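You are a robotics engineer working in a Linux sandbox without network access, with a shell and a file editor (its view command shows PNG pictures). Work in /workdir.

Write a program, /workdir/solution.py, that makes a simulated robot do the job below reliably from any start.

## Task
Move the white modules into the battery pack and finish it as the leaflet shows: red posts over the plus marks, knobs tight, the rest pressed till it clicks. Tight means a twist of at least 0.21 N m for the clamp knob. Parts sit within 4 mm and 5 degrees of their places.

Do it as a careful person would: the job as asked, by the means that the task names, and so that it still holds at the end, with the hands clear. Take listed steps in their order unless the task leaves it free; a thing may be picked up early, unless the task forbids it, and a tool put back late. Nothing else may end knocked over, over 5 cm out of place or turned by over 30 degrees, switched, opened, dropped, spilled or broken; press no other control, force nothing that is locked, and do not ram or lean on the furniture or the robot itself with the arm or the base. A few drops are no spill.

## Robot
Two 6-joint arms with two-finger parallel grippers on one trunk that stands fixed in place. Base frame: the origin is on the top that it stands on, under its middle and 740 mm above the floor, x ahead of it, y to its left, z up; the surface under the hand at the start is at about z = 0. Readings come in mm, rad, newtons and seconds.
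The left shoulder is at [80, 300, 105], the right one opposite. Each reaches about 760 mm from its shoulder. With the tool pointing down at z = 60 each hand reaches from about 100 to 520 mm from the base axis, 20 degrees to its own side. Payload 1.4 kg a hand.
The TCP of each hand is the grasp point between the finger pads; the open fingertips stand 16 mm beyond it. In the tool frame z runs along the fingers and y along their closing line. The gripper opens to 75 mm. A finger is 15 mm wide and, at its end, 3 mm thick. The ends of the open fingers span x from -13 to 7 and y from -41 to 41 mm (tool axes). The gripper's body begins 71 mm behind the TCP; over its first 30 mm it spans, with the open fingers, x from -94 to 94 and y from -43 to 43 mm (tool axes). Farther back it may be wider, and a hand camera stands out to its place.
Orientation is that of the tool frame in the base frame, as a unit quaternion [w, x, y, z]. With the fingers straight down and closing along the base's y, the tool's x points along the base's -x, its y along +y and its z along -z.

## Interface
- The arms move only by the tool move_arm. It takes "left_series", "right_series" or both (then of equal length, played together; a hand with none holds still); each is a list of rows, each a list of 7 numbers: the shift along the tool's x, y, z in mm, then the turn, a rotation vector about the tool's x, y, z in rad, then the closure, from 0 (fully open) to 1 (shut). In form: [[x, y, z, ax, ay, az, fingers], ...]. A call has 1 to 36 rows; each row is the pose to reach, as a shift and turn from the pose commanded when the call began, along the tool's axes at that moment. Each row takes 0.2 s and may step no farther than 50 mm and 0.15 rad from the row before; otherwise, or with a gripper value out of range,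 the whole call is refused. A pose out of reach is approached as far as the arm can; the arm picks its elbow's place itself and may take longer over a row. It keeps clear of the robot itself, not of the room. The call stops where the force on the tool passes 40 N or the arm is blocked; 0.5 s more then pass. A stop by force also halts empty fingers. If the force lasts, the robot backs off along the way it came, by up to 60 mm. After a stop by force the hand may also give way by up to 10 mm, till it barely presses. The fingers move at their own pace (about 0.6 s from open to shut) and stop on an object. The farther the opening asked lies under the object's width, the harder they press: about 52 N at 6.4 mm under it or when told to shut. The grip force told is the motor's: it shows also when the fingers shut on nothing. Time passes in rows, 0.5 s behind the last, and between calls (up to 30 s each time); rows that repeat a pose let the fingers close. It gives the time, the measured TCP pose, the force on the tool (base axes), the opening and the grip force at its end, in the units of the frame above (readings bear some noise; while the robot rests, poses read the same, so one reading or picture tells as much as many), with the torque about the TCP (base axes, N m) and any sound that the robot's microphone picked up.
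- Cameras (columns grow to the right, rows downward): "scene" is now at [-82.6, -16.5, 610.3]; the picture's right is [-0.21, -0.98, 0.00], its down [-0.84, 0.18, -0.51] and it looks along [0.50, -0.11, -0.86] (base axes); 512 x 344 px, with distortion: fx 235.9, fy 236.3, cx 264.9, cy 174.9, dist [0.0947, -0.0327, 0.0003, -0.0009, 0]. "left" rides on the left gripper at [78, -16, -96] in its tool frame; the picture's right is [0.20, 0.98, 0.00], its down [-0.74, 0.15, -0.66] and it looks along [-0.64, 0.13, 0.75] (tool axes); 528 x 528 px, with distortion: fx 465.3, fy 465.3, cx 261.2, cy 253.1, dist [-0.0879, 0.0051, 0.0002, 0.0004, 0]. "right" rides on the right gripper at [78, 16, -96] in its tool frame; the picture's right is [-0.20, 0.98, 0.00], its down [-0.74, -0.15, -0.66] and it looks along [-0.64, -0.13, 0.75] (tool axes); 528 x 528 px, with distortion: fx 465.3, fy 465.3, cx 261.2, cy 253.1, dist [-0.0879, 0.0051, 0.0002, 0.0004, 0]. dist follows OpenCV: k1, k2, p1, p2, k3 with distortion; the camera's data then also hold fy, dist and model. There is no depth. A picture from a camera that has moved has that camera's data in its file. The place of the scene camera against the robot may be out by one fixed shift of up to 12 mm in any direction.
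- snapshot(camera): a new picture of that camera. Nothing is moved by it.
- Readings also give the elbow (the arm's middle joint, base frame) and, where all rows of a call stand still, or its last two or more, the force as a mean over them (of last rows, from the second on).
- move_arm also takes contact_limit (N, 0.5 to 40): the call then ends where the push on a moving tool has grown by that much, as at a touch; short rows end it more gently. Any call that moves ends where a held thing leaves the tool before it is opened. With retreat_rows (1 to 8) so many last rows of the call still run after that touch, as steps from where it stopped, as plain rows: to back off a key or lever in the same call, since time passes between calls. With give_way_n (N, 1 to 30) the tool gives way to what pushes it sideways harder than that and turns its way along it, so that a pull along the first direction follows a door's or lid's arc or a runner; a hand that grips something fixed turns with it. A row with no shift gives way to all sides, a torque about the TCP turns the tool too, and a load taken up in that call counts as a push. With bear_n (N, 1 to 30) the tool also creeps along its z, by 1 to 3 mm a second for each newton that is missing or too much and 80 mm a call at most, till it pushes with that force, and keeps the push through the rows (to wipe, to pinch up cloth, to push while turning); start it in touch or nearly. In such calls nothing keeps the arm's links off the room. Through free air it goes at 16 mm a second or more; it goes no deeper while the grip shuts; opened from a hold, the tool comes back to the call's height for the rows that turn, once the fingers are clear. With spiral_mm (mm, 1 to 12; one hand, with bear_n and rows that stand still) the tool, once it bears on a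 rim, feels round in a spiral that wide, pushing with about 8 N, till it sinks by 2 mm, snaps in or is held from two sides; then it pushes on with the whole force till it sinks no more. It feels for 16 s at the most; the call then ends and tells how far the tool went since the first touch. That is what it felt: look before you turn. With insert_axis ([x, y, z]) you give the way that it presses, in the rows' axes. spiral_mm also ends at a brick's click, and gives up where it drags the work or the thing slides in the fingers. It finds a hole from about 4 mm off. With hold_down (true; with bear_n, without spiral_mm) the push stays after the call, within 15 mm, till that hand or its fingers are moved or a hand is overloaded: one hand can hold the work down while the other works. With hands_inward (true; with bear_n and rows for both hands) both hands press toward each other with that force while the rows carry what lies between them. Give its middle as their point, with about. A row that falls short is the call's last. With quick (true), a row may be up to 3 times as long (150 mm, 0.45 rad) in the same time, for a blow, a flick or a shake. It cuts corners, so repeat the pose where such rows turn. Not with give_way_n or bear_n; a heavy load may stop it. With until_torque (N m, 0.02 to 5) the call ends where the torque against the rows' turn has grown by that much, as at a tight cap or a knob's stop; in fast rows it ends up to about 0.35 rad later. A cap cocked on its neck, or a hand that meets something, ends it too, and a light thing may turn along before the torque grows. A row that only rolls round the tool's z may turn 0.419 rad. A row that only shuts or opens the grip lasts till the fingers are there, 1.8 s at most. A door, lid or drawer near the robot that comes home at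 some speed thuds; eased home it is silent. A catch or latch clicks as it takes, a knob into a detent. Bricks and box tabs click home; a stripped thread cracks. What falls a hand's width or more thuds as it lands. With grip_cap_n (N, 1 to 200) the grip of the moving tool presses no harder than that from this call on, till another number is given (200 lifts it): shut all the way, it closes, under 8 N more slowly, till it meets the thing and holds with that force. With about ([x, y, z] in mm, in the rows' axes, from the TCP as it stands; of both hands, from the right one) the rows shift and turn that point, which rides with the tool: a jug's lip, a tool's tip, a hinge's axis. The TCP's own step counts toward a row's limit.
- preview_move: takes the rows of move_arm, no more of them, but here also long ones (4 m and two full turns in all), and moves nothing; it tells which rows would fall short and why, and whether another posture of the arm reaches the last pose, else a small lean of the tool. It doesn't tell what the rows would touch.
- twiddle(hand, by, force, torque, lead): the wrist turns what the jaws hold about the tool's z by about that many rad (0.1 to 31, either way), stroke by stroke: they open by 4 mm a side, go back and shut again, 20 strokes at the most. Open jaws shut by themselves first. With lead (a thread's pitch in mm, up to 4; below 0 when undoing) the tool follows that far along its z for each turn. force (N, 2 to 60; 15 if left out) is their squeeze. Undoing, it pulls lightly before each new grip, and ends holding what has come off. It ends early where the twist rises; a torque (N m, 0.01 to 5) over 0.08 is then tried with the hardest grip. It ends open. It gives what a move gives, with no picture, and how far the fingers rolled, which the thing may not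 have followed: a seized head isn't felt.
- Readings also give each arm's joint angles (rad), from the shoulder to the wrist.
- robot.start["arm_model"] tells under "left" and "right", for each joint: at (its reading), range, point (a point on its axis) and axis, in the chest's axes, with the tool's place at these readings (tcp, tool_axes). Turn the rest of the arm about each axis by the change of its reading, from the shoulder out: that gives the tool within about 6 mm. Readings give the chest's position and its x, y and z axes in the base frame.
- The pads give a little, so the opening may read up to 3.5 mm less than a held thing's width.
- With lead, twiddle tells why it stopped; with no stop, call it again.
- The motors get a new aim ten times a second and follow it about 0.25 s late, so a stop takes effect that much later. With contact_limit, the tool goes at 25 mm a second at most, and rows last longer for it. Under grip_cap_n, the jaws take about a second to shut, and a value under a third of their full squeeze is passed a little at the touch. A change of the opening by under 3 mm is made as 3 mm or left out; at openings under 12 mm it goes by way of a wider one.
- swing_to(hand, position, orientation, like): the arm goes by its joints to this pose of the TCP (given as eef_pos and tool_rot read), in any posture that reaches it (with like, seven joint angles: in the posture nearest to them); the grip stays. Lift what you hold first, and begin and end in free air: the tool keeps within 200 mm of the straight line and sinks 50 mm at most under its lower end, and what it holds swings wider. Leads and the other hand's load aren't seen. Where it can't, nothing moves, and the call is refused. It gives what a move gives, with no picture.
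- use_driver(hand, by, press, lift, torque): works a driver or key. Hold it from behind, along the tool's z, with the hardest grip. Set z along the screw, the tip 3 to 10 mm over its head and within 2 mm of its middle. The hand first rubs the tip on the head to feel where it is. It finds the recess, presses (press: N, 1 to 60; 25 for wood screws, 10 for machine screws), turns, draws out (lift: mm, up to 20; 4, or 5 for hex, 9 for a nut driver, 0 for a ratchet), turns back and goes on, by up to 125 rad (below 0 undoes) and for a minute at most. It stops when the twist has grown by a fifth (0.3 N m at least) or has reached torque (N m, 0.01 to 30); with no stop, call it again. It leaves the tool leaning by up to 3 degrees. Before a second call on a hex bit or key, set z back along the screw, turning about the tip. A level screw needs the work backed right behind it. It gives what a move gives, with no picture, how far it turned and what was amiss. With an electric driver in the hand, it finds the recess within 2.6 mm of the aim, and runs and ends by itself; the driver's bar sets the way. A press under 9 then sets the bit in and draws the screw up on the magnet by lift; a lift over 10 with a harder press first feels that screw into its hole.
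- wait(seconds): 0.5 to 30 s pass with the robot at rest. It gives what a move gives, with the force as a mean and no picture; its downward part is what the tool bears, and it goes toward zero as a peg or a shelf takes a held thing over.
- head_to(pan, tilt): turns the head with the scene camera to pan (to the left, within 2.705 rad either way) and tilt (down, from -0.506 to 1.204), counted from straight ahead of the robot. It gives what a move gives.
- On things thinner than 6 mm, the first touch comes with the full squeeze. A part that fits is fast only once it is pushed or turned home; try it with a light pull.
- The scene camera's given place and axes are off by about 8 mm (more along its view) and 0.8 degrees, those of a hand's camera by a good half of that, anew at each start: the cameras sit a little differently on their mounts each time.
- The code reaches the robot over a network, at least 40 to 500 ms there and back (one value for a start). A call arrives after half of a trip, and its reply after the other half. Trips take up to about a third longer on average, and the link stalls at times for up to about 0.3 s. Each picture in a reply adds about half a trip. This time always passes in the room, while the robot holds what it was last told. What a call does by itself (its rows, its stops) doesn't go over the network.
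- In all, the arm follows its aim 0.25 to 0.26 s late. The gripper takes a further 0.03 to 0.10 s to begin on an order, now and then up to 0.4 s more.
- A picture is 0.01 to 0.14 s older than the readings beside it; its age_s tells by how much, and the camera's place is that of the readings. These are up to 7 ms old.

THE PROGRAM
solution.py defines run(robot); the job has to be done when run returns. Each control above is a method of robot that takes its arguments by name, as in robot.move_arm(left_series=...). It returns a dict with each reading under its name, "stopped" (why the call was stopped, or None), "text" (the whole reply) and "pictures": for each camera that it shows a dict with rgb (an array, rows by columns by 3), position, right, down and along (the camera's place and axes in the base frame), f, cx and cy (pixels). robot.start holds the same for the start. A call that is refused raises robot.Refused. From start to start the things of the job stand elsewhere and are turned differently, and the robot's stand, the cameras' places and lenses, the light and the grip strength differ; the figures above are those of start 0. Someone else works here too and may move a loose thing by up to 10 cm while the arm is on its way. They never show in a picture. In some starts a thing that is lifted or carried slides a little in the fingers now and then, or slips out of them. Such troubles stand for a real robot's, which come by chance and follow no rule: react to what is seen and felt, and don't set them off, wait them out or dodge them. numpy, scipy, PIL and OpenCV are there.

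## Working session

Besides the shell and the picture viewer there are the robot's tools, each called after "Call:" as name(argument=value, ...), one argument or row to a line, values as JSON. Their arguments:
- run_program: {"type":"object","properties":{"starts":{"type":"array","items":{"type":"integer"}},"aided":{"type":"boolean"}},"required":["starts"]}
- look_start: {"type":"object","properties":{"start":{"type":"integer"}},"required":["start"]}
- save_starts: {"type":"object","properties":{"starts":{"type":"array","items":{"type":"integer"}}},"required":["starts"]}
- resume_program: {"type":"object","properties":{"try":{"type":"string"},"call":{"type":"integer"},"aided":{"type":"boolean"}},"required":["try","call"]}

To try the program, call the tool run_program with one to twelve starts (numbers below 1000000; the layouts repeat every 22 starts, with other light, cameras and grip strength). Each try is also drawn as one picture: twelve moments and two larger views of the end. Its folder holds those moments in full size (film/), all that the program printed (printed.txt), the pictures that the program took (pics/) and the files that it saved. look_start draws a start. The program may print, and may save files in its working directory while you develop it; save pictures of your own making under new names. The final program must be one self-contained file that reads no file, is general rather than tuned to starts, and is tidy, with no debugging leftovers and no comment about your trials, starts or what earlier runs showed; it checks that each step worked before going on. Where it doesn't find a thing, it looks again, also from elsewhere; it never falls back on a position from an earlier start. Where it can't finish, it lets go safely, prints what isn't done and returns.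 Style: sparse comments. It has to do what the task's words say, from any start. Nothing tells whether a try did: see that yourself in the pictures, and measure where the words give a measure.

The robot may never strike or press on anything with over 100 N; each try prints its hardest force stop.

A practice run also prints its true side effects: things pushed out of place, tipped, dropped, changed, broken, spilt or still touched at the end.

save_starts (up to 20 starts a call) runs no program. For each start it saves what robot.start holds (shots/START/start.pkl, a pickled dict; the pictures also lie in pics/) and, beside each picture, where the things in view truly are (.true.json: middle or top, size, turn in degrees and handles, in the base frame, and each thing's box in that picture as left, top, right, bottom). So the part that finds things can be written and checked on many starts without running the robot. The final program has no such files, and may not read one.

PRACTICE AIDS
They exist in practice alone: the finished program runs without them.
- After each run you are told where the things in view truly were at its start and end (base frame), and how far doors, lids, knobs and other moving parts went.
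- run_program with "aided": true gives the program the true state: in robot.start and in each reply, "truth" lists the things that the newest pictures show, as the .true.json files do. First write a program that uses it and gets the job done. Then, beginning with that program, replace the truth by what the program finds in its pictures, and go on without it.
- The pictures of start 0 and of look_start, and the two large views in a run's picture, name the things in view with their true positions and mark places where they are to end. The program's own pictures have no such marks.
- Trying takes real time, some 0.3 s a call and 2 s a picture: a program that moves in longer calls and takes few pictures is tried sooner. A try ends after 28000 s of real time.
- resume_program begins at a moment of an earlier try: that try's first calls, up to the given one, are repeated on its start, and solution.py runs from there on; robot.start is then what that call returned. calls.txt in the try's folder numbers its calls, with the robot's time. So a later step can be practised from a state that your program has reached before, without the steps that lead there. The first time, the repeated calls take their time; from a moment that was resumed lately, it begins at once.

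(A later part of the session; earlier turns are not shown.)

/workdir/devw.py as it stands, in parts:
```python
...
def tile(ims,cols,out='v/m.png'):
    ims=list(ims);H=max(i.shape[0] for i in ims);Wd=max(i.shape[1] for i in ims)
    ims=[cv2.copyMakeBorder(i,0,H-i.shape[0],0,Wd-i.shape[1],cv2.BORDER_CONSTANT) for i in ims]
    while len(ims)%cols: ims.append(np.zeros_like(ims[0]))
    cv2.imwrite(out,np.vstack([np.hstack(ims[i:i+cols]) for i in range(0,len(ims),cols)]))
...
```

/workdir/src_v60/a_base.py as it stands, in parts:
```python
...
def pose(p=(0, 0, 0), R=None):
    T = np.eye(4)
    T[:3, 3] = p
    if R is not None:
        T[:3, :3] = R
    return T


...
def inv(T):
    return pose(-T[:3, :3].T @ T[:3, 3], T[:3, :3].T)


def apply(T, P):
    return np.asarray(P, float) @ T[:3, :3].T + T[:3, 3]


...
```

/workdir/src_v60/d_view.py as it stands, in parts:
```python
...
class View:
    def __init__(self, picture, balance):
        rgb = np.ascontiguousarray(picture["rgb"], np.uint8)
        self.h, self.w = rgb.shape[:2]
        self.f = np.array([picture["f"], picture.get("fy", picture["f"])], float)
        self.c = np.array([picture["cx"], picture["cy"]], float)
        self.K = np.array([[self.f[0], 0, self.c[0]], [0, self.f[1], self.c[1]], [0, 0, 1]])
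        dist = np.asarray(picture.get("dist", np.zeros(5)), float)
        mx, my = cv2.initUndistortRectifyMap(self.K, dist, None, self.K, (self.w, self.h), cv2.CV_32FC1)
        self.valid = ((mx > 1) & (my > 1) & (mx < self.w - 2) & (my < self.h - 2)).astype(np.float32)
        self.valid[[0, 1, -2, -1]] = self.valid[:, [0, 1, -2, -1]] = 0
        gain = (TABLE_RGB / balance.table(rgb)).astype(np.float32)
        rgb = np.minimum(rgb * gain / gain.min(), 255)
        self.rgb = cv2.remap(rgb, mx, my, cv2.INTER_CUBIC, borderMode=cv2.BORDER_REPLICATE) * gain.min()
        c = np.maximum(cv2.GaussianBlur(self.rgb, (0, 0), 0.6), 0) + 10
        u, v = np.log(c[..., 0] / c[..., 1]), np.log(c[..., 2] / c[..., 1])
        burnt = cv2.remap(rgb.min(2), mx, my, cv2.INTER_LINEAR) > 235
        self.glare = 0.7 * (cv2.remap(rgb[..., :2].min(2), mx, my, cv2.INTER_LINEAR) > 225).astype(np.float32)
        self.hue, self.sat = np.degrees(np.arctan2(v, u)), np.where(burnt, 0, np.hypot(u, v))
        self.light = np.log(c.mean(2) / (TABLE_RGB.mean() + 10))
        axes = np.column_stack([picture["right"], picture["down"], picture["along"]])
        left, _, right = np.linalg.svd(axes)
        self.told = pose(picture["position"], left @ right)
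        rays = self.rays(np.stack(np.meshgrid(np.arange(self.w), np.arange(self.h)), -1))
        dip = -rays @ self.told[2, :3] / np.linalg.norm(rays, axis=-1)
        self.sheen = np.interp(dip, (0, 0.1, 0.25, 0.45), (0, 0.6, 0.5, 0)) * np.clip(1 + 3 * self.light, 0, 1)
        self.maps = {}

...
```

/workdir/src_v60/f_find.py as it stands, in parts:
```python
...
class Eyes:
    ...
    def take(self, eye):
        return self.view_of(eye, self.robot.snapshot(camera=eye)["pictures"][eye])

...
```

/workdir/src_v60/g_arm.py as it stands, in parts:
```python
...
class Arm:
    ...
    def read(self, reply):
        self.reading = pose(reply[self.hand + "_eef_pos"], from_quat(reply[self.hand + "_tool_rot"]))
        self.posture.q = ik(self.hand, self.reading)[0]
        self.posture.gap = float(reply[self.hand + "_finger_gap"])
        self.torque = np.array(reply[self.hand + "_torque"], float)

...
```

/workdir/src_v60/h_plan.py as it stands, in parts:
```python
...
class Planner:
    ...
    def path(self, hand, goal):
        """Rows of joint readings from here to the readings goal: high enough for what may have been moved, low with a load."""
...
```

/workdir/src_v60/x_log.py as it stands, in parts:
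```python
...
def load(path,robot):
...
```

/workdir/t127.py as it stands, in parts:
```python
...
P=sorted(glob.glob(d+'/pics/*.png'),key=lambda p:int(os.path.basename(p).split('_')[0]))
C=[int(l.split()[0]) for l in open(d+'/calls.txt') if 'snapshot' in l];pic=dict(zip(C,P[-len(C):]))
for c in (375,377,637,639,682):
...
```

Call:
run_program(
  starts=[195,196,197,198,199,200,201,202,203,204,205,206],
)

```text
start 195: the program ran to its end; ended at 2153 s after 921 calls; force stops 0; side effects: none; picture: runs/062_start195/film.png
truly, at the start (base frame, mm): pack chassis middle [227.0, 240.0, 42.0], turned -87.0 degrees; pack module middle [115.0, 504.0, 36.0], turned 86.0 degrees; pack module middle [58.0, 624.0, 36.0], turned 112.0 degrees; pack module middle [369.0, 480.0, 36.0], turned -102.0 degrees; cooling spacer middle [376.0, 18.0, 47.0], turned -95.0 degrees; cooling spacer middle [372.0, -25.0, 47.0], turned -95.0 degrees; cooling spacer middle [368.0, -69.0, 47.0], turned -95.0 degrees; cooling spacer middle [365.0, -113.0, 47.0], turned -95.0 degrees; cooling spacer middle [361.0, -157.0, 47.0], turned -95.0 degrees; clamp frame middle [388.0, 246.0, 18.0], turned -92.0 degrees; clamp knob middle [250.0, -171.0, 15.0], turned -180.0 degrees; clamp knob middle [-2.0, -99.0, 15.0], turned 113.0 degrees; busbar link middle [288.0, -287.0, 9.0], turned 46.0 degrees; busbar link middle [-9.0, 142.0, 9.0], turned 95.0 degrees; busbar link middle [212.0, -57.0, 9.0], turned -34.0 degrees; terminal cap middle [80.0, -89.0, 11.0], turned 77.0 degrees
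truly, at the end (base frame, mm): pack chassis middle [227.0, 240.0, 42.0], turned -87.0 degrees; pack module middle [257.0, 143.0, 46.0], turned 93.0 degrees; pack module middle [250.0, 275.0, 46.0], turned 93.0 degrees; pack module middle [247.0, 341.0, 46.0], turned -87.0 degrees; pack module middle [254.0, 208.0, 46.0], turned -87.0 degrees; cooling spacer middle [244.0, 373.0, 51.0], turned -87.0 degrees; cooling spacer middle [254.0, 176.0, 51.0], turned -87.0 degrees; cooling spacer middle [258.0, 110.0, 51.0], turned -88.0 degrees; cooling spacer middle [248.0, 307.0, 51.0], turned 93.0 degrees; cooling spacer middle [250.0, 240.0, 51.0], turned 93.0 degrees; clamp frame middle [252.0, 242.0, 72.0], turned 93.0 degrees; clamp knob middle [243.0, 401.0, 91.0], turned 33.0 degrees; clamp knob middle [260.0, 82.0, 91.0], turned 149.0 degrees; busbar link middle [298.0, 178.0, 80.0], turned 93.0 degrees; busbar link middle [208.0, 239.0, 80.0], turned 93.0 degrees; busbar link middle [291.0, 310.0, 80.0], turned -87.0 degrees
Mishap: the fingers do not get round the cooling spacer
Mishap: stopped in row 22 (left hand): the held thing left the tool
Mishap: no free way for the left arm
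Mishap: no free way for the left arm
The pack is finished.

start 196: the program ran to its end; ended at 1909 s after 791 calls; force stops 0; side effects: none; picture: runs/062_start196/film.png
truly, at the start (base frame, mm): pack chassis middle [333.0, 48.0, 42.0], turned -90.0 degrees; pack module middle [227.0, 301.0, 36.0], turned -66.0 degrees; pack module middle [355.0, 401.0, 36.0], turned 100.0 degrees; pack module middle [376.0, 300.0, 36.0], turned -119.0 degrees; pack module middle [526.0, 409.0, 36.0], turned 51.0 degrees; cooling spacer middle [460.0, -168.0, 47.0], turned -80.0 degrees; cooling spacer middle [467.0, -211.0, 47.0], turned -80.0 degrees; cooling spacer middle [475.0, -254.0, 47.0], turned -80.0 degrees; cooling spacer middle [482.0, -298.0, 47.0], turned -80.0 degrees; cooling spacer middle [489.0, -341.0, 47.0], turned -80.0 degrees; clamp frame middle [492.0, 66.0, 18.0], turned -91.0 degrees; clamp knob middle [189.0, -164.0, 15.0], turned -46.0 degrees; busbar link middle [168.0, 107.0, 9.0], turned 36.0 degrees; busbar link middle [275.0, -289.0, 9.0], turned -87.0 degrees; busbar link middle [441.0, -458.0, 9.0], turned -85.0 degrees; terminal cap middle [572.0, -289.0, 11.0], turned 38.0 degrees
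truly, at the end (base frame, mm): pack chassis middle [333.0, 48.0, 42.0], turned -90.0 degrees; pack module middle [357.0, 15.0, 46.0], turned -90.0 degrees; pack module middle [357.0, 81.0, 46.0], turned 90.0 degrees; pack module middle [357.0, 147.0, 46.0], turned -90.0 degrees; pack module middle [357.0, -51.0, 46.0], turned 90.0 degrees; cooling spacer middle [358.0, 181.0, 51.0], turned 90.0 degrees; cooling spacer middle [358.0, -85.0, 51.0], turned -90.0 degrees; cooling spacer middle [357.0, -19.0, 51.0], turned -90.0 degrees; cooling spacer middle [358.0, 48.0, 51.0], turned -90.0 degrees; cooling spacer middle [357.0, 113.0, 51.0], turned -89.0 degrees; clamp frame middle [358.0, 49.0, 72.0], turned -90.0 degrees; clamp knob middle [357.0, -112.0, 91.0], turned 24.0 degrees; clamp knob middle [357.0, 208.0, 91.0], turned 129.0 degrees; busbar link middle [314.0, 48.0, 80.0], turned -90.0 degrees; busbar link middle [400.0, 114.0, 80.0], turned -91.0 degrees; busbar link middle [400.0, -18.0, 80.0], turned 90.0 degrees
Mishap: the clamp knob is not where it was
The pack is finished.

start 197: the program ran to its end; ended at 2012 s after 821 calls; force stops 0; side effects: none; picture: runs/062_start197/film.png
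truly, at the start (base frame, mm): pack chassis middle [334.0, 259.0, 42.0], turned -93.0 degrees; pack module middle [242.0, 559.0, 36.0], turned 90.0 degrees; pack module middle [155.0, 407.0, 36.0], turned 44.0 degrees; pack module middle [144.0, 732.0, 36.0], turned 178.0 degrees; cooling spacer middle [534.0, -12.0, 47.0], turned -110.0 degrees; cooling spacer middle [519.0, -53.0, 47.0], turned -110.0 degrees; cooling spacer middle [504.0, -95.0, 47.0], turned -110.0 degrees; cooling spacer middle [489.0, -136.0, 47.0], turned -110.0 degrees; cooling spacer middle [474.0, -177.0, 47.0], turned -110.0 degrees; clamp frame middle [493.0, 251.0, 18.0], turned -92.0 degrees; clamp knob middle [192.0, 71.0, 15.0], turned 40.0 degrees; clamp knob middle [146.0, -167.0, 15.0], turned -21.0 degrees; busbar link middle [309.0, -146.0, 9.0], turned 165.0 degrees; busbar link middle [463.0, -282.0, 9.0], turned -165.0 degrees; busbar link middle [359.0, -55.0, 9.0], turned -92.0 degrees; terminal cap middle [366.0, -239.0, 11.0], turned 26.0 degrees
truly, at the end (base frame, mm): pack chassis middle [333.0, 259.0, 42.0], turned -93.0 degrees; pack module middle [356.0, 225.0, 46.0], turned -93.0 degrees; pack module middle [353.0, 159.0, 46.0], turned 87.0 degrees; pack module middle [362.0, 357.0, 46.0], turned -93.0 degrees; pack module middle [359.0, 290.0, 46.0], turned 87.0 degrees; cooling spacer middle [364.0, 389.0, 51.0], turned -93.0 degrees; cooling spacer middle [362.0, 323.0, 51.0], turned -93.0 degrees; cooling spacer middle [358.0, 257.0, 51.0], turned -93.0 degrees; cooling spacer middle [350.0, 125.0, 51.0], turned -94.0 degrees; cooling spacer middle [354.0, 191.0, 51.0], turned 87.0 degrees; clamp frame middle [358.0, 257.0, 72.0], turned -93.0 degrees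; clamp knob middle [366.0, 417.0, 91.0], turned -132.0 degrees; clamp knob middle [349.0, 98.0, 91.0], turned 72.0 degrees; busbar link middle [397.0, 189.0, 80.0], turned 87.0 degrees; busbar link middle [404.0, 321.0, 80.0], turned -93.0 degrees; busbar link middle [314.0, 260.0, 80.0], turned -93.0 degrees
Mishap: the module is not where it was
Mishap: no way was found for the service plug
The pack is finished.

start 198: the program ran to its end; ended at 1912 s after 806 calls; force stops 0; side effects: none; picture: runs/062_start198/film.png
truly, at the start (base frame, mm): pack chassis middle [293.0, -150.0, 42.0], turned 95.0 degrees; pack module middle [167.0, 98.0, 36.0], turned -110.0 degrees; pack module middle [284.0, 208.0, 36.0], turned -100.0 degrees; pack module middle [427.0, 112.0, 36.0], turned -103.0 degrees; pack module middle [636.0, 200.0, 36.0], turned -49.0 degrees; cooling spacer middle [449.0, -369.0, 47.0], turned -94.0 degrees; cooling spacer middle [446.0, -413.0, 47.0], turned -94.0 degrees; cooling spacer middle [443.0, -457.0, 47.0], turned -94.0 degrees; cooling spacer middle [441.0, -501.0, 47.0], turned -94.0 degrees; cooling spacer middle [438.0, -545.0, 47.0], turned -94.0 degrees; clamp frame middle [477.0, -137.0, 18.0], turned -97.0 degrees; clamp knob middle [348.0, -430.0, 15.0], turned 135.0 degrees; clamp knob middle [306.0, -609.0, 15.0], turned 11.0 degrees; busbar link middle [395.0, -650.0, 9.0], turned -166.0 degrees; busbar link middle [250.0, -429.0, 9.0], turned -180.0 degrees; busbar link middle [604.0, -516.0, 9.0], turned 148.0 degrees
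truly, at the end (base frame, mm): pack chassis middle [293.0, -150.0, 42.0], turned 95.0 degrees; pack module middle [271.0, -184.0, 46.0], turned -85.0 degrees; pack module middle [266.0, -118.0, 46.0], turned 95.0 degrees; pack module middle [260.0, -53.0, 46.0], turned -85.0 degrees; pack module middle [277.0, -250.0, 46.0], turned 95.0 degrees; cooling spacer middle [275.0, -216.0, 51.0], turned -85.0 degrees; cooling spacer middle [280.0, -282.0, 51.0], turned -85.0 degrees; cooling spacer middle [269.0, -150.0, 51.0], turned -84.0 degrees; cooling spacer middle [259.0, -20.0, 51.0], turned -84.0 degrees; cooling spacer middle [264.0, -86.0, 51.0], turned -85.0 degrees; clamp frame middle [267.0, -151.0, 72.0], turned -85.0 degrees; clamp knob middle [256.0, 8.0, 91.0], turned -160.0 degrees; clamp knob middle [282.0, -311.0, 91.0], turned 41.0 degrees; busbar link middle [311.0, -148.0, 80.0], turned 95.0 degrees; busbar link middle [220.0, -89.0, 80.0], turned -85.0 degrees; busbar link middle [231.0, -221.0, 80.0], turned 95.0 degrees
Mishap: the module is not where it was
Mishap: stopped in row 6 (right hand): the held thing left the tool
The pack is finished.

start 199: the program ran to its end; ended at 1888 s after 793 calls; force stops 0; side effects: none; picture: runs/062_start199/film.png
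truly, at the start (base frame, mm): pack chassis middle [328.0, -159.0, 42.0], turned -91.0 degrees; pack module middle [308.0, 89.0, 36.0], turned -72.0 degrees; pack module middle [315.0, 202.0, 36.0], turned -103.0 degrees; pack module middle [157.0, 26.0, 36.0], turned 47.0 degrees; pack module middle [574.0, 156.0, 36.0], turned 141.0 degrees; cooling spacer middle [486.0, -397.0, 47.0], turned -90.0 degrees; cooling spacer middle [487.0, -441.0, 47.0], turned -90.0 degrees; cooling spacer middle [487.0, -485.0, 47.0], turned -90.0 degrees; cooling spacer middle [487.0, -529.0, 47.0], turned -90.0 degrees; cooling spacer middle [488.0, -573.0, 47.0], turned -90.0 degrees; clamp frame middle [496.0, -180.0, 18.0], turned -88.0 degrees; clamp knob middle [256.0, -517.0, 15.0], turned 104.0 degrees; clamp knob middle [304.0, -583.0, 15.0], turned 18.0 degrees; busbar link middle [73.0, -580.0, 9.0], turned 31.0 degrees; busbar link middle [278.0, -421.0, 9.0], turned 32.0 degrees; busbar link middle [380.0, -435.0, 9.0], turned -118.0 degrees
truly, at the end (base frame, mm): pack chassis middle [328.0, -158.0, 42.0], turned -91.0 degrees; pack module middle [354.0, -59.0, 46.0], turned -91.0 degrees; pack module middle [353.0, -126.0, 46.0], turned 89.0 degrees; pack module middle [351.0, -258.0, 46.0], turned 89.0 degrees; pack module middle [352.0, -192.0, 46.0], turned -91.0 degrees; cooling spacer middle [352.0, -160.0, 51.0], turned -91.0 degrees; cooling spacer middle [354.0, -93.0, 51.0], turned -91.0 degrees; cooling spacer middle [351.0, -225.0, 51.0], turned -91.0 degrees; cooling spacer middle [351.0, -291.0, 51.0], turned -90.0 degrees; cooling spacer middle [355.0, -26.0, 51.0], turned -91.0 degrees; clamp frame middle [353.0, -158.0, 72.0], turned -91.0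 degrees; clamp knob middle [349.0, -319.0, 91.0], turned 87.0 degrees; clamp knob middle [355.0, 1.0, 91.0], turned 77.0 degrees; busbar link middle [394.0, -226.0, 80.0], turned -91.0 degrees; busbar link middle [396.0, -94.0, 80.0], turned 89.0 degrees; busbar link middle [309.0, -158.0, 80.0], turned 89.0 degrees
Mishap: the module is not where it was
Mishap: stopped in row 5 (right hand): the held thing left the tool
The pack is finished.

start 200: the program ran to its end; ended at 1869 s after 838 calls; force stops 0; side effects: none; picture: runs/062_start200/film.png
truly, at the start (base frame, mm): pack chassis middle [334.0, 282.0, 42.0], turned -89.0 degrees; pack module middle [278.0, 510.0, 36.0], turned -89.0 degrees; pack module middle [308.0, 598.0, 36.0], turned -85.0 degrees; pack module middle [635.0, 540.0, 36.0], turned 100.0 degrees; cooling spacer middle [494.0, 23.0, 47.0], turned -94.0 degrees; cooling spacer middle [491.0, -21.0, 47.0], turned -94.0 degrees; cooling spacer middle [487.0, -65.0, 47.0], turned -94.0 degrees; cooling spacer middle [484.0, -109.0, 47.0], turned -94.0 degrees; cooling spacer middle [480.0, -153.0, 47.0], turned -94.0 degrees; clamp frame middle [512.0, 279.0, 18.0], turned -89.0 degrees; clamp knob middle [447.0, -234.0, 15.0], turned 158.0 degrees; clamp knob middle [57.0, 139.0, 15.0], turned -149.0 degrees; busbar link middle [124.0, -87.0, 9.0], turned 0.0 degrees; busbar link middle [282.0, -166.0, 9.0], turned -161.0 degrees; busbar link middle [164.0, 129.0, 9.0], turned -147.0 degrees; terminal cap middle [420.0, -286.0, 11.0], turned -126.0 degrees
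truly, at the end (base frame, mm): pack chassis middle [334.0, 282.0, 42.0], turned -89.0 degrees; pack module middle [359.0, 249.0, 46.0], turned -89.0 degrees; pack module middle [356.0, 382.0, 46.0], turned -89.0 degrees; pack module middle [360.0, 183.0, 46.0], turned 91.0 degrees; pack module middle [357.0, 315.0, 46.0], turned 91.0 degrees; cooling spacer middle [354.0, 415.0, 51.0], turned -89.0 degrees; cooling spacer middle [356.0, 348.0, 51.0], turned -89.0 degrees; cooling spacer middle [358.0, 215.0, 51.0], turned -89.0 degrees; cooling spacer middle [360.0, 149.0, 51.0], turned -89.0 degrees; cooling spacer middle [357.0, 282.0, 51.0], turned -89.0 degrees; clamp frame middle [358.0, 283.0, 72.0], turned -89.0 degrees; clamp knob middle [361.0, 122.0, 91.0], turned 116.0 degrees; clamp knob middle [355.0, 442.0, 91.0], turned 13.0 degrees; busbar link middle [315.0, 281.0, 80.0], turned -88.0 degrees; busbar link middle [402.0, 217.0, 80.0], turned 91.0 degrees; busbar link middle [399.0, 349.0, 80.0], turned 90.0 degrees
The pack is finished.

start 201: the program ran to its end; ended at 2077 s after 847 calls; force stops 0; side effects: none; picture: runs/062_start201/film.png
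truly, at the start (base frame, mm): pack chassis middle [330.0, 54.0, 42.0], turned -92.0 degrees; pack module middle [249.0, 310.0, 36.0], turned -99.0 degrees; pack module middle [302.0, 388.0, 36.0], turned -91.0 degrees; pack module middle [450.0, 296.0, 36.0], turned -73.0 degrees; pack module middle [434.0, 390.0, 36.0], turned -90.0 degrees; cooling spacer middle [449.0, -170.0, 47.0], turned -89.0 degrees; cooling spacer middle [451.0, -214.0, 47.0], turned -89.0 degrees; cooling spacer middle [452.0, -258.0, 47.0], turned -89.0 degrees; cooling spacer middle [453.0, -302.0, 47.0], turned -89.0 degrees; cooling spacer middle [454.0, -346.0, 47.0], turned -89.0 degrees; clamp frame middle [488.0, 63.0, 18.0], turned -92.0 degrees; clamp knob middle [130.0, -46.0, 15.0], turned -159.0 degrees; clamp knob middle [549.0, -230.0, 15.0], turned -10.0 degrees; busbar link middle [368.0, -340.0, 9.0], turned -101.0 degrees; busbar link middle [587.0, -388.0, 9.0], turned 56.0 degrees; busbar link middle [191.0, -180.0, 9.0], turned 160.0 degrees
truly, at the end (base frame, mm): pack chassis middle [330.0, 54.0, 42.0], turned -92.0 degrees; pack module middle [350.0, -46.0, 46.0], turned 88.0 degrees; pack module middle [352.0, 20.0, 46.0], turned -92.0 degrees; pack module middle [358.0, 152.0, 46.0], turned -92.0 degrees; pack module middle [354.0, 86.0, 46.0], turned 88.0 degrees; cooling spacer middle [356.0, 119.0, 51.0], turned 88.0 degrees; cooling spacer middle [358.0, 185.0, 51.0], turned -92.0 degrees; cooling spacer middle [351.0, -14.0, 51.0], turned -92.0 degrees; cooling spacer middle [354.0, 53.0, 51.0], turned -91.0 degrees; cooling spacer middle [349.0, -79.0, 51.0], turned -92.0 degrees; clamp frame middle [352.0, 54.0, 72.0], turned -92.0 degrees;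 clamp knob middle [360.0, 213.0, 91.0], turned -86.0 degrees; clamp knob middle [347.0, -107.0, 91.0], turned 89.0 degrees; busbar link middle [311.0, 55.0, 80.0], turned 88.0 degrees; busbar link middle [399.0, 117.0, 80.0], turned 87.0 degrees; busbar link middle [394.0, -15.0, 80.0], turned -92.0 degrees
Mishap: the busbar link is not where it was
The pack is finished.

start 202: the program ran to its end; ended at 1929 s after 742 calls; force stops 0; side effects: none; picture: runs/062_start202/film.png
truly, at the start (base frame, mm): pack chassis middle [221.0, -51.0, 42.0], turned -88.0 degrees; pack module middle [204.0, 203.0, 36.0], turned -63.0 degrees; pack module middle [283.0, 314.0, 36.0], turned -87.0 degrees; pack module middle [377.0, 221.0, 36.0], turned -92.0 degrees; pack module middle [433.0, 311.0, 36.0], turned -95.0 degrees; cooling spacer middle [456.0, -309.0, 47.0], turned -73.0 degrees; cooling spacer middle [469.0, -351.0, 47.0], turned -73.0 degrees; cooling spacer middle [482.0, -393.0, 47.0], turned -73.0 degrees; cooling spacer middle [494.0, -435.0, 47.0], turned -73.0 degrees; cooling spacer middle [507.0, -477.0, 47.0], turned -73.0 degrees; clamp frame middle [505.0, -29.0, 18.0], turned -93.0 degrees; clamp knob middle [276.0, -309.0, 15.0], turned -169.0 degrees; busbar link middle [347.0, -381.0, 9.0], turned 28.0 degrees; busbar link middle [135.0, -476.0, 9.0], turned -29.0 degrees; terminal cap middle [373.0, -106.0, 11.0], turned 103.0 degrees; terminal cap middle [156.0, -278.0, 11.0], turned 176.0 degrees
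truly, at the end (base frame, mm): pack chassis middle [221.0, -51.0, 42.0], turned -88.0 degrees; pack module middle [244.0, -18.0, 46.0], turned 92.0 degrees; pack module middle [246.0, -83.0, 46.0], turned -88.0 degrees; pack module middle [242.0, 48.0, 46.0], turned -88.0 degrees; pack module middle [249.0, -149.0, 46.0], turned 92.0 degrees; cooling spacer middle [247.0, -116.0, 51.0], turned -88.0 degrees; cooling spacer middle [250.0, -182.0, 51.0], turned -90.0 degrees; cooling spacer middle [244.0, 14.0, 51.0], turned -88.0 degrees; cooling spacer middle [245.0, -50.0, 51.0], turned -88.0 degrees; cooling spacer middle [242.0, 82.0, 51.0], turned -87.0 degrees; clamp frame middle [246.0, -51.0, 72.0], turned -88.0 degrees; clamp knob middle [241.0, 109.0, 91.0], turned -73.0 degrees; clamp knob middle [250.0, -211.0, 91.0], turned 98.0 degrees; busbar link middle [286.0, 17.0, 80.0], turned 92.0 degrees; busbar link middle [290.0, -115.0, 80.0], turned 92.0 degrees; busbar link middle [202.0, -52.0, 80.0], turned -89.0 degrees
The pack is finished.

start 203: the program ran to its end; ended at 1770 s after 747 calls; force stops 0; side effects: none; picture: runs/062_start203/film.png
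truly, at the start (base frame, mm): pack chassis middle [245.0, 0.0, 42.0], turned -79.0 degrees; pack module middle [279.0, 252.0, 36.0], turned -94.0 degrees; pack module middle [267.0, 356.0, 36.0], turned -71.0 degrees; pack module middle [479.0, 304.0, 36.0], turned -102.0 degrees; pack module middle [411.0, 406.0, 36.0], turned 94.0 degrees; cooling spacer middle [457.0, -170.0, 47.0], turned -95.0 degrees; cooling spacer middle [453.0, -214.0, 47.0], turned -95.0 degrees; cooling spacer middle [450.0, -258.0, 47.0], turned -95.0 degrees; cooling spacer middle [446.0, -302.0, 47.0], turned -95.0 degrees; cooling spacer middle [443.0, -346.0, 47.0], turned -95.0 degrees; clamp frame middle [438.0, 63.0, 18.0], turned -93.0 degrees; clamp knob middle [298.0, -434.0, 15.0], turned -175.0 degrees; clamp knob middle [434.0, -434.0, 15.0], turned -9.0 degrees; busbar link middle [329.0, -353.0, 9.0], turned -78.0 degrees; busbar link middle [175.0, -301.0, 9.0], turned -118.0 degrees; terminal cap middle [262.0, -224.0, 11.0], turned -121.0 degrees
truly, at the end (base frame, mm): pack chassis middle [245.0, 0.0, 42.0], turned -79.0 degrees; pack module middle [250.0, 102.0, 46.0], turned -79.0 degrees; pack module middle [287.0, -92.0, 46.0], turned 101.0 degrees; pack module middle [275.0, -27.0, 46.0], turned -79.0 degrees; pack module middle [262.0, 37.0, 46.0], turned 101.0 degrees; cooling spacer middle [245.0, 135.0, 51.0], turned -79.0 degrees; cooling spacer middle [256.0, 69.0, 51.0], turned -79.0 degrees; cooling spacer middle [292.0, -125.0, 51.0], turned -79.0 degrees; cooling spacer middle [268.0, 5.0, 51.0], turned -79.0 degrees; cooling spacer middle [280.0, -60.0, 51.0], turned -79.0 degrees; clamp frame middle [270.0, 4.0, 72.0], turned -79.0 degrees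; clamp knob middle [298.0, -152.0, 91.0], turned 65.0 degrees; clamp knob middle [239.0, 162.0, 91.0], turned -146.0 degrees; busbar link middle [323.0, -52.0, 80.0], turned 100.0 degrees; busbar link middle [298.0, 78.0, 80.0], turned -79.0 degrees; busbar link middle [226.0, -3.0, 80.0], turned -79.0 degrees
The pack is finished.

start 204: the program ran to its end; ended at 2047 s after 849 calls; force stops 0; side effects: none; picture: runs/062_start204/film.png
truly, at the start (base frame, mm): pack chassis middle [258.0, 122.0, 42.0], turned 93.0 degrees; pack module middle [368.0, 396.0, 36.0], turned -77.0 degrees; pack module middle [208.0, 422.0, 36.0], turned -67.0 degrees; pack module middle [539.0, 421.0, 36.0], turned -112.0 degrees; pack module middle [352.0, 717.0, 36.0], turned 122.0 degrees; cooling spacer middle [440.0, -77.0, 47.0], turned -89.0 degrees; cooling spacer middle [441.0, -121.0, 47.0], turned -89.0 degrees; cooling spacer middle [441.0, -165.0, 47.0], turned -89.0 degrees; cooling spacer middle [442.0, -209.0, 47.0], turned -89.0 degrees; cooling spacer middle [443.0, -253.0, 47.0], turned -89.0 degrees; clamp frame middle [464.0, 134.0, 18.0], turned -89.0 degrees; clamp knob middle [333.0, -242.0, 15.0], turned -45.0 degrees; clamp knob middle [288.0, -168.0, 15.0], turned -64.0 degrees; busbar link middle [123.0, -149.0, 9.0], turned -138.0 degrees; busbar link middle [531.0, -344.0, 9.0], turned 71.0 degrees; busbar link middle [533.0, -63.0, 9.0], turned 88.0 degrees
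truly, at the end (base frame, mm): pack chassis middle [258.0, 122.0, 42.0], turned 93.0 degrees; pack module middle [230.0, 220.0, 46.0], turned -87.0 degrees; pack module middle [236.0, 89.0, 46.0], turned -87.0 degrees; pack module middle [233.0, 154.0, 46.0], turned 93.0 degrees; pack module middle [240.0, 23.0, 46.0], turned 93.0 degrees; cooling spacer middle [230.0, 186.0, 51.0], turned -88.0 degrees; cooling spacer middle [241.0, -11.0, 51.0], turned -87.0 degrees; cooling spacer middle [227.0, 253.0, 51.0], turned 92.0 degrees; cooling spacer middle [233.0, 122.0, 51.0], turned -87.0 degrees; cooling spacer middle [239.0, 55.0, 51.0], turned -87.0 degrees; clamp frame middle [235.0, 122.0, 72.0], turned -87.0 degrees; clamp knob middle [243.0, -39.0, 91.0], turned -21.0 degrees; clamp knob middle [226.0, 281.0, 91.0], turned 176.0 degrees; busbar link middle [195.0, 53.0, 80.0], turned -87.0 degrees; busbar link middle [277.0, 123.0, 80.0], turned 92.0 degrees; busbar link middle [188.0, 185.0, 80.0], turned 93.0 degrees
Mishap: stopped in row 5 (left hand): the held thing left the tool
The pack is finished.

start 205: the program ran to its end; ended at 1907 s after 795 calls; force stops 0; side effects: none; picture: runs/062_start205/film.png
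truly, at the start (base frame, mm): pack chassis middle [272.0, 122.0, 42.0], turned 89.0 degrees; pack module middle [199.0, 427.0, 36.0], turned -109.0 degrees; pack module middle [306.0, 401.0, 36.0], turned 3.0 degrees; pack module middle [437.0, 379.0, 36.0], turned -87.0 degrees; pack module middle [541.0, 487.0, 36.0], turned -91.0 degrees; cooling spacer middle [485.0, -73.0, 47.0], turned -95.0 degrees; cooling spacer middle [482.0, -117.0, 47.0], turned -95.0 degrees; cooling spacer middle [478.0, -161.0, 47.0], turned -95.0 degrees; cooling spacer middle [474.0, -205.0, 47.0], turned -95.0 degrees; cooling spacer middle [470.0, -249.0, 47.0], turned -95.0 degrees; clamp frame middle [476.0, 151.0, 18.0], turned -85.0 degrees; clamp knob middle [91.0, -100.0, 15.0], turned -37.0 degrees; clamp knob middle [321.0, -372.0, 15.0], turned -159.0 degrees; busbar link middle [261.0, -104.0, 9.0], turned -23.0 degrees; busbar link middle [259.0, -229.0, 9.0], turned -33.0 degrees; busbar link middle [357.0, -160.0, 9.0], turned -104.0 degrees
truly, at the end (base frame, mm): pack chassis middle [272.0, 122.0, 42.0], turned 89.0 degrees; pack module middle [249.0, 155.0, 46.0], turned 89.0 degrees; pack module middle [247.0, 23.0, 46.0], turned 89.0 degrees; pack module middle [248.0, 90.0, 46.0], turned -91.0 degrees; pack module middle [250.0, 221.0, 46.0], turned -91.0 degrees; cooling spacer middle [248.0, 187.0, 51.0], turned -91.0 degrees; cooling spacer middle [249.0, 254.0, 51.0], turned 89.0 degrees; cooling spacer middle [247.0, 55.0, 51.0], turned -90.0 degrees; cooling spacer middle [245.0, -10.0, 51.0], turned -90.0 degrees; cooling spacer middle [248.0, 122.0, 51.0], turned -91.0 degrees; clamp frame middle [248.0, 124.0, 72.0], turned -91.0 degrees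; clamp knob middle [250.0, 282.0, 91.0], turned 123.0 degrees; clamp knob middle [245.0, -37.0, 91.0], turned -121.0 degrees; busbar link middle [291.0, 122.0, 80.0], turned -91.0 degrees; busbar link middle [206.0, 189.0, 80.0], turned 89.0 degrees; busbar link middle [204.0, 57.0, 80.0], turned -91.0 degrees
Mishap: the module is not where it was
The pack is finished.

start 206: the program ran to its end; ended at 2454 s after 953 calls; force stops 0; side effects: none; picture: runs/062_start206/film.png
truly, at the start (base frame, mm): pack chassis middle [277.0, -45.0, 42.0], turned -91.0 degrees; pack module middle [256.0, 189.0, 36.0], turned -87.0 degrees; pack module middle [188.0, 292.0, 36.0], turned -96.0 degrees; pack module middle [407.0, 219.0, 36.0], turned -81.0 degrees; pack module middle [540.0, 329.0, 36.0], turned 151.0 degrees; cooling spacer middle [490.0, -306.0, 47.0], turned -111.0 degrees; cooling spacer middle [474.0, -347.0, 47.0], turned -111.0 degrees; cooling spacer middle [458.0, -388.0, 47.0], turned -111.0 degrees; cooling spacer middle [441.0, -429.0, 47.0], turned -111.0 degrees; cooling spacer middle [425.0, -470.0, 47.0], turned -111.0 degrees; clamp frame middle [445.0, -27.0, 18.0], turned -89.0 degrees; clamp knob middle [110.0, -430.0, 15.0], turned 113.0 degrees; clamp knob middle [246.0, -374.0, 15.0], turned -18.0 degrees; busbar link middle [182.0, -289.0, 9.0], turned -179.0 degrees; busbar link middle [232.0, -527.0, 9.0], turned 177.0 degrees; busbar link middle [255.0, -296.0, 9.0], turned -92.0 degrees
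truly, at the end (base frame, mm): pack chassis middle [277.0, -45.0, 42.0], turned -91.0 degrees; pack module middle [300.0, -78.0, 46.0], turned -91.0 degrees; pack module middle [298.0, -144.0, 46.0], turned 89.0 degrees; pack module middle [303.0, 53.0, 46.0], turned -91.0 degrees; pack module middle [302.0, -13.0, 46.0], turned 89.0 degrees; cooling spacer middle [300.0, -112.0, 51.0], turned -91.0 degrees; cooling spacer middle [302.0, 21.0, 51.0], turned -90.0 degrees; cooling spacer middle [298.0, -177.0, 51.0], turned -90.0 degrees; cooling spacer middle [301.0, -45.0, 51.0], turned -90.0 degrees; cooling spacer middle [303.0, 87.0, 51.0], turned -91.0 degrees; clamp frame middle [302.0, -45.0, 72.0], turned -91.0 degrees; clamp knob middle [304.0, 115.0, 91.0], turned -179.0 degrees; clamp knob middle [297.0, -205.0, 91.0], turned -153.0 degrees; busbar link middle [345.0, 20.0, 80.0], turned 89.0 degrees; busbar link middle [258.0, -44.0, 80.0], turned -92.0 degrees; busbar link middle [342.0, -112.0, 80.0], turned -91.0 degrees
Mishap: no clamp knob was found within reach
The pack is finished.
```

```bash
cd /workdir; export OMP_NUM_THREADS=1 OPENBLAS_NUM_THREADS=1; python ends.py 062; cat ends.py; ls runs/062_start195 runs/062_start195/film; for s in 195 198 199 204; do cat runs/062_start$s/printed.txt; echo; done
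```

```text
import sys,cv2,glob,os,numpy as np
# for each run: the last hand picture and the pack in the end view
ims=[]
for d in sorted(glob.glob('runs/%s_*'%sys.argv[1])):
    P=sorted(glob.glob(d+'/pics/*.png'),key=lambda p:int(os.path.basename(p).split('_')[0]))
    a=cv2.imread([p for p in P if 'scene' not in p][-1])[::-1,::-1];a=cv2.resize(a,(400,400),interpolation=cv2.INTER_AREA)
    b=cv2.imread(sorted(glob.glob(d+'/film/*.png'))[-1])
    hsv=cv2.cvtColor(b,cv2.COLOR_BGR2HSV);m=((hsv[...,0]>5)&(hsv[...,0]<16)&(hsv[...,1]>150)&(hsv[...,2]>110)).astype(np.float32)
    m=cv2.GaussianBlur(m,(0,0),25);y,x=np.unravel_index(m.argmax(),m.shape)
    b=cv2.getRectSubPix(b,(150,150),(float(x),float(y)));b=cv2.resize(b,(400,400),interpolation=cv2.INTER_CUBIC)
    im=np.hstack([a,b]);cv2.putText(im,d[5:],(3,14),0,0.5,(0,255,255),1);ims.append(im)
while len(ims)%2: ims.append(0*ims[0])
cv2.imwrite('v/m.png',np.vstack([np.hstack(ims[i:i+2]) for i in range(0,len(ims),2)]))
runs/062_start195:
calls.txt
film
film.png
pics
printed.txt
solution.py

runs/062_start195/film:
00_0s.png
01_53s.png
02_103s.png
03_177s.png
04_290s.png
05_459s.png
06_750s.png
07_934s.png
08_1160s.png
09_1428s.png
10_1769s.png
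11_2153s.png
Mishap: the fingers do not get round the cooling spacer
Mishap: stopped in row 22 (left hand): the held thing left the tool
Mishap: no free way for the left arm
Mishap: no free way for the left arm
The pack is finished.

Mishap: the module is not where it was
Mishap: stopped in row 6 (right hand): the held thing left the tool
The pack is finished.

Mishap: the module is not where it was
Mishap: stopped in row 5 (right hand): the held thing left the tool
The pack is finished.

Mishap: stopped in row 5 (left hand): the held thing left the tool
The pack is finished.
```

View /workdir/v/m.png

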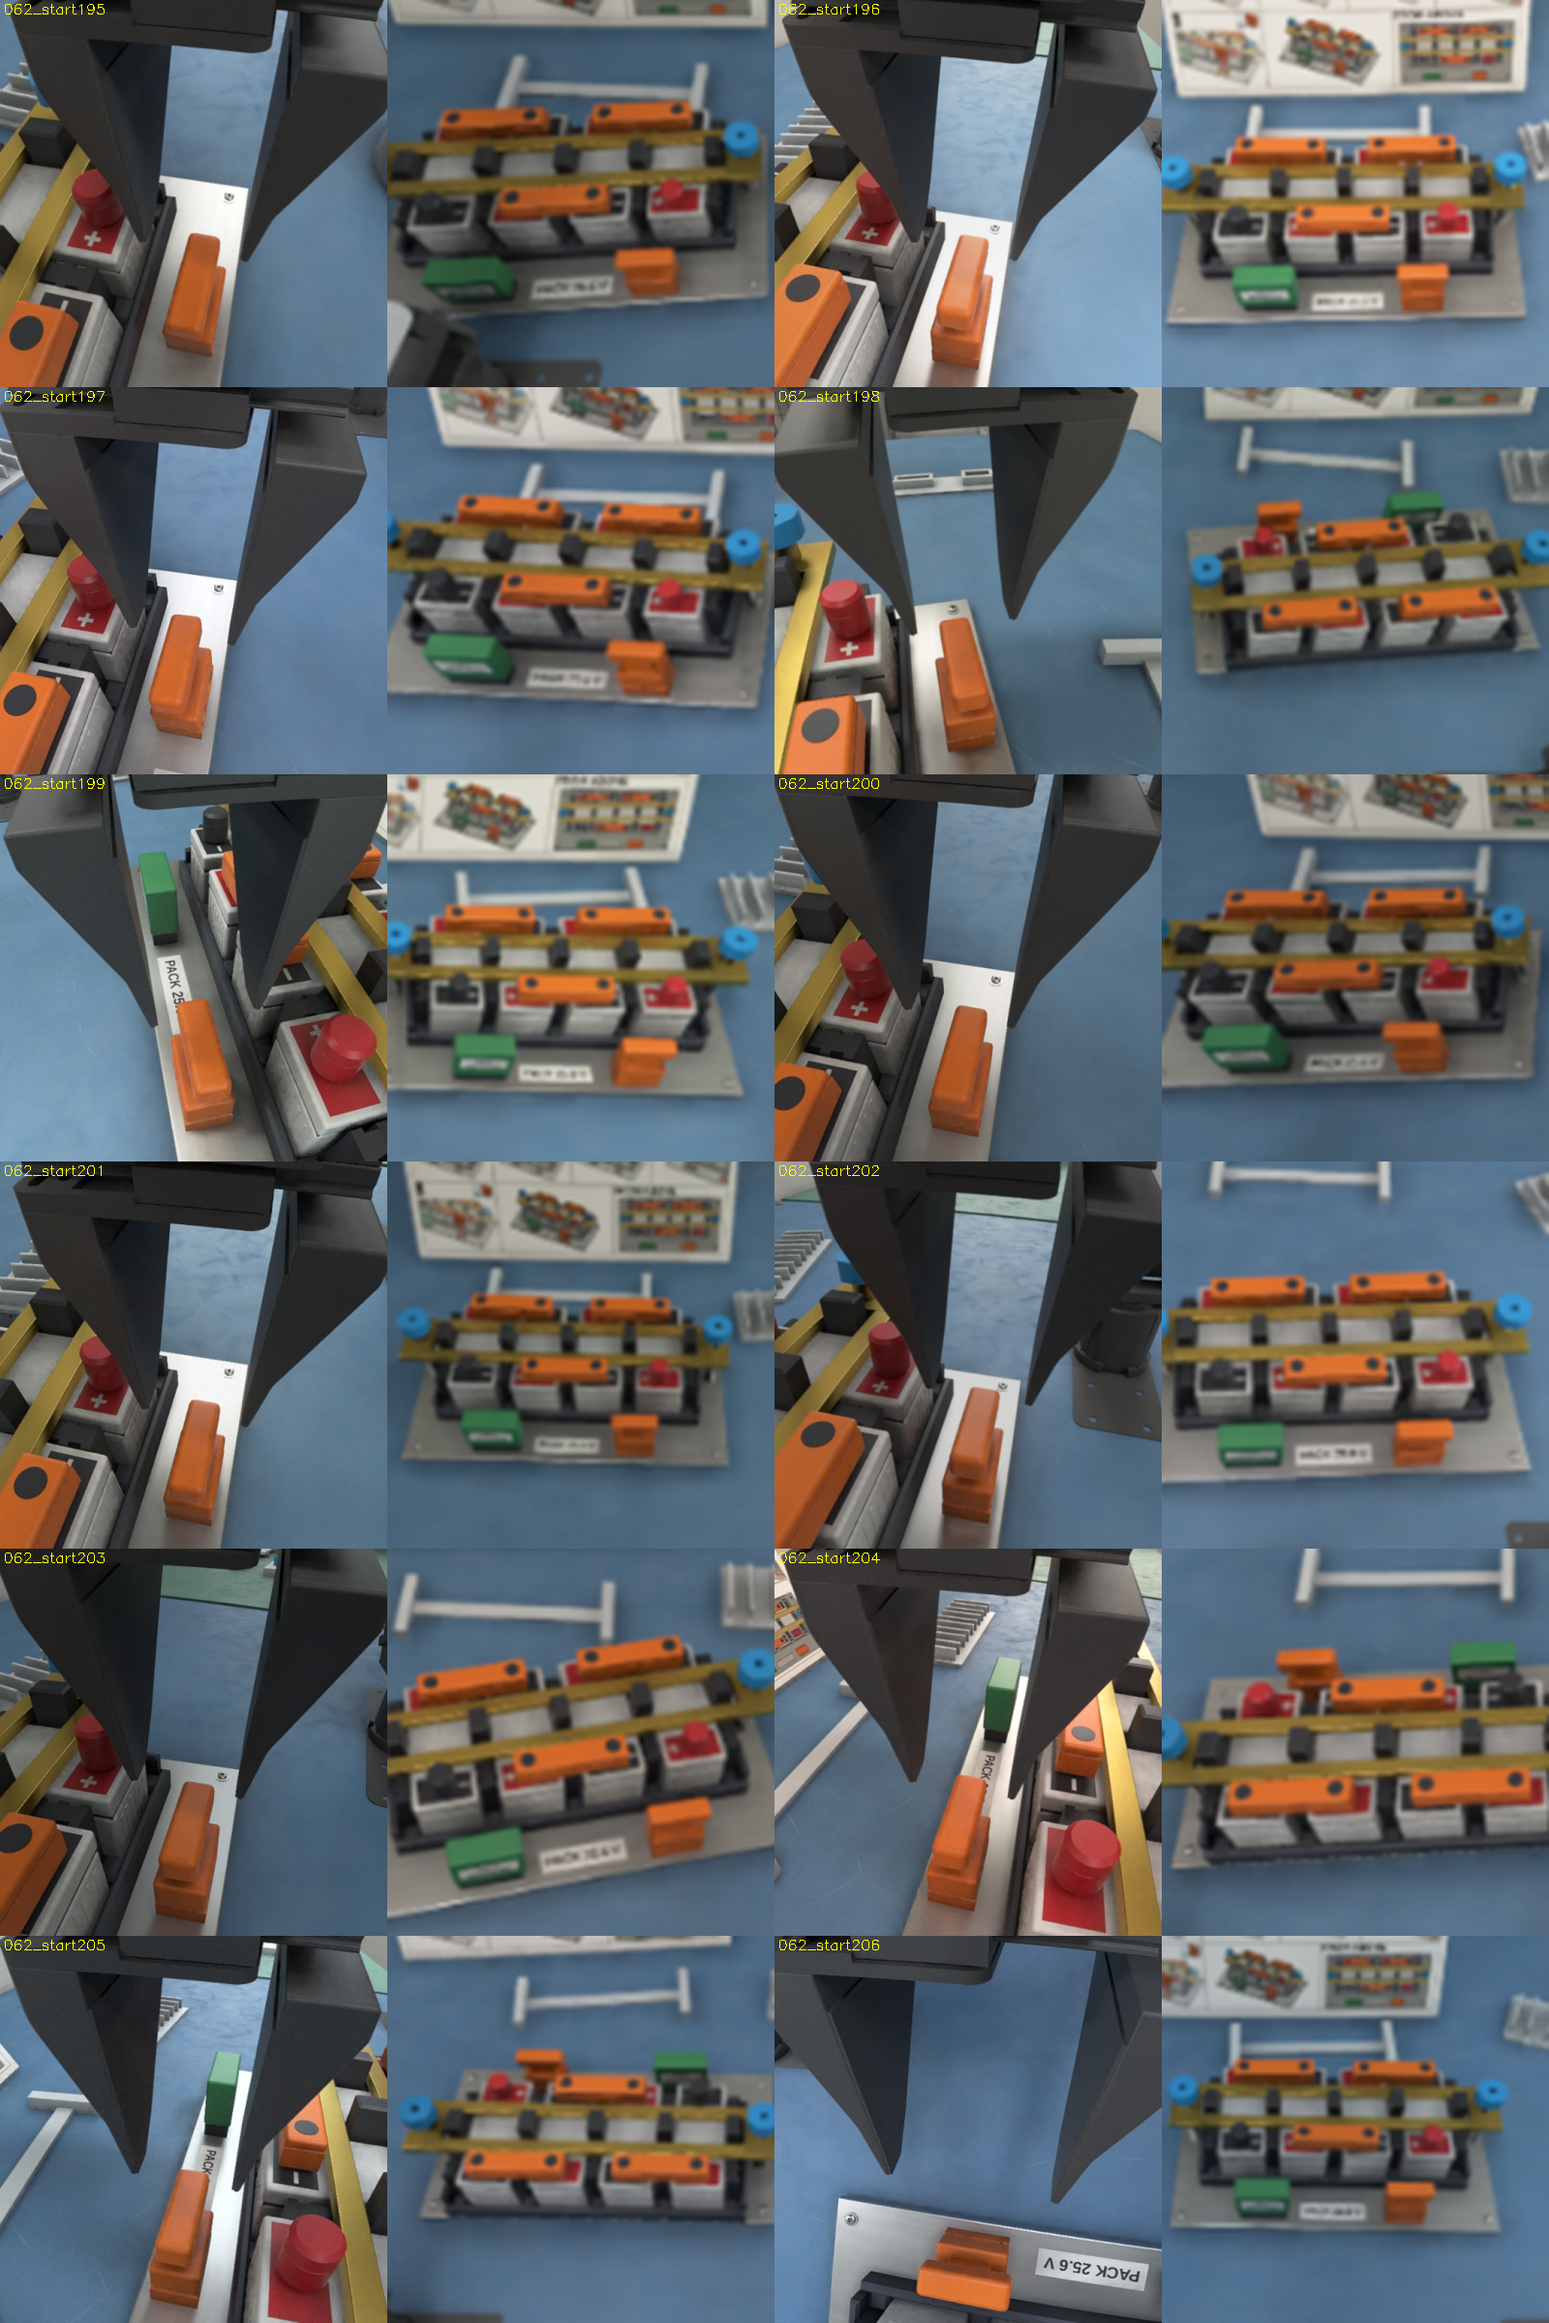

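```bash
cd /workdir; export OMP_NUM_THREADS=1 OPENBLAS_NUM_THREADS=1
cat > t128.py <<'E'
exec(open('devw.py').read())
d='runs/062_start206'
P=sorted(glob.glob(d+'/pics/*.png'),key=lambda p:int(os.path.basename(p).split('_')[0]))
L=[l.split() for l in open(d+'/calls.txt') if l[0].isdigit()]
C=[(int(l[0]),float(l[1])) for l in L if 'snapshot' in l];ims=[]
for (c,t),p in zip(C,P[-len(C):]):
    j=json.load(open(p[:-4]+'.json'));T=pose(j['position'],np.column_stack([j['right'],j['down'],j['along']]))
    Q=apply(inv(T),(110,-430,15));uv=Q[:2]/Q[2]*j['f']+(j['cx'],j['cy'])
    if t<1800 and Q[2]>50 and Q[2]<(1100 if 'scene' in p else 620) and 0<uv[0]<520 and 0<uv[1]<(344 if 'scene' in p else 528):
        im=cv2.imread(p);s=80 if 'scene' in p else 240
        im=cv2.resize(cv2.getRectSubPix(im,(s,s),tuple(map(float,uv))),(190,190));im=im if 'scene' in p else im[::-1,::-1].copy()
        cv2.putText(im,'%d %.0fs %s %.0f'%(c,t,p[:-4].split('_')[-1],Q[2]),(3,14),0,0.45,(0,255,255),1);ims.append(im)
tile(ims[:40],8)
gaps=[(int(b[0]),float(a[1]),round(float(b[1])-float(a[1]))) for a,b in zip(L,L[1:]) if float(b[1])-float(a[1])>14]
print(gaps)
E
python t128.py; head -3 runs/062_start195/calls.txt; grep -c . runs/062_start195/calls.txt; grep -n "swing_to" runs/062_start{195,198,199,204}/calls.txt
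```

```text
[(7, 16.1, 19), (832, 2191.1, 15)]
1 2.9 s move_arm
2 5.4 s move_arm
3 10.0 s move_arm
921
runs/062_start195/calls.txt:340:340 707.9 s swing_to
runs/062_start195/calls.txt:355:355 739.2 s swing_to
runs/062_start195/calls.txt:546:546 1279.9 s swing_to
runs/062_start195/calls.txt:559:559 1303.7 s swing_to
runs/062_start195/calls.txt:571:571 1331.1 s swing_to
runs/062_start195/calls.txt:608:608 1397.2 s swing_to
runs/062_start198/calls.txt:341:341 742.1 s swing_to
runs/062_start198/calls.txt:398:398 919.5 s swing_to
runs/062_start198/calls.txt:458:458 1122.6 s swing_to
runs/062_start198/calls.txt:466:466 1141.0 s swing_to
runs/062_start198/calls.txt:472:472 1165.3 s swing_to
runs/062_start198/calls.txt:518:518 1245.3 s swing_to
runs/062_start198/calls.txt:555:555 1327.4 s swing_to
runs/062_start199/calls.txt:78:78 211.4 s swing_to
runs/062_start199/calls.txt:81:81 220.9 s swing_to
runs/062_start199/calls.txt:514:514 1263.7 s swing_to
runs/062_start199/calls.txt:526:526 1283.7 s swing_to
runs/062_start199/calls.txt:532:532 1305.3 s swing_to
runs/062_start199/calls.txt:545:545 1329.6 s swing_to
runs/062_start199/calls.txt:553:553 1346.5 s swing_to
runs/062_start204/calls.txt:158:158 400.6 s swing_to
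runs/062_start204/calls.txt:188:188 463.3 s swing_to
runs/062_start204/calls.txt:528:528 1351.7 s swing_to
runs/062_start204/calls.txt:541:541 1376.6 s swing_to
runs/062_start204/calls.txt:558:558 1423.1 s swing_to
runs/062_start204/calls.txt:568:568 1442.3 s swing_to
```

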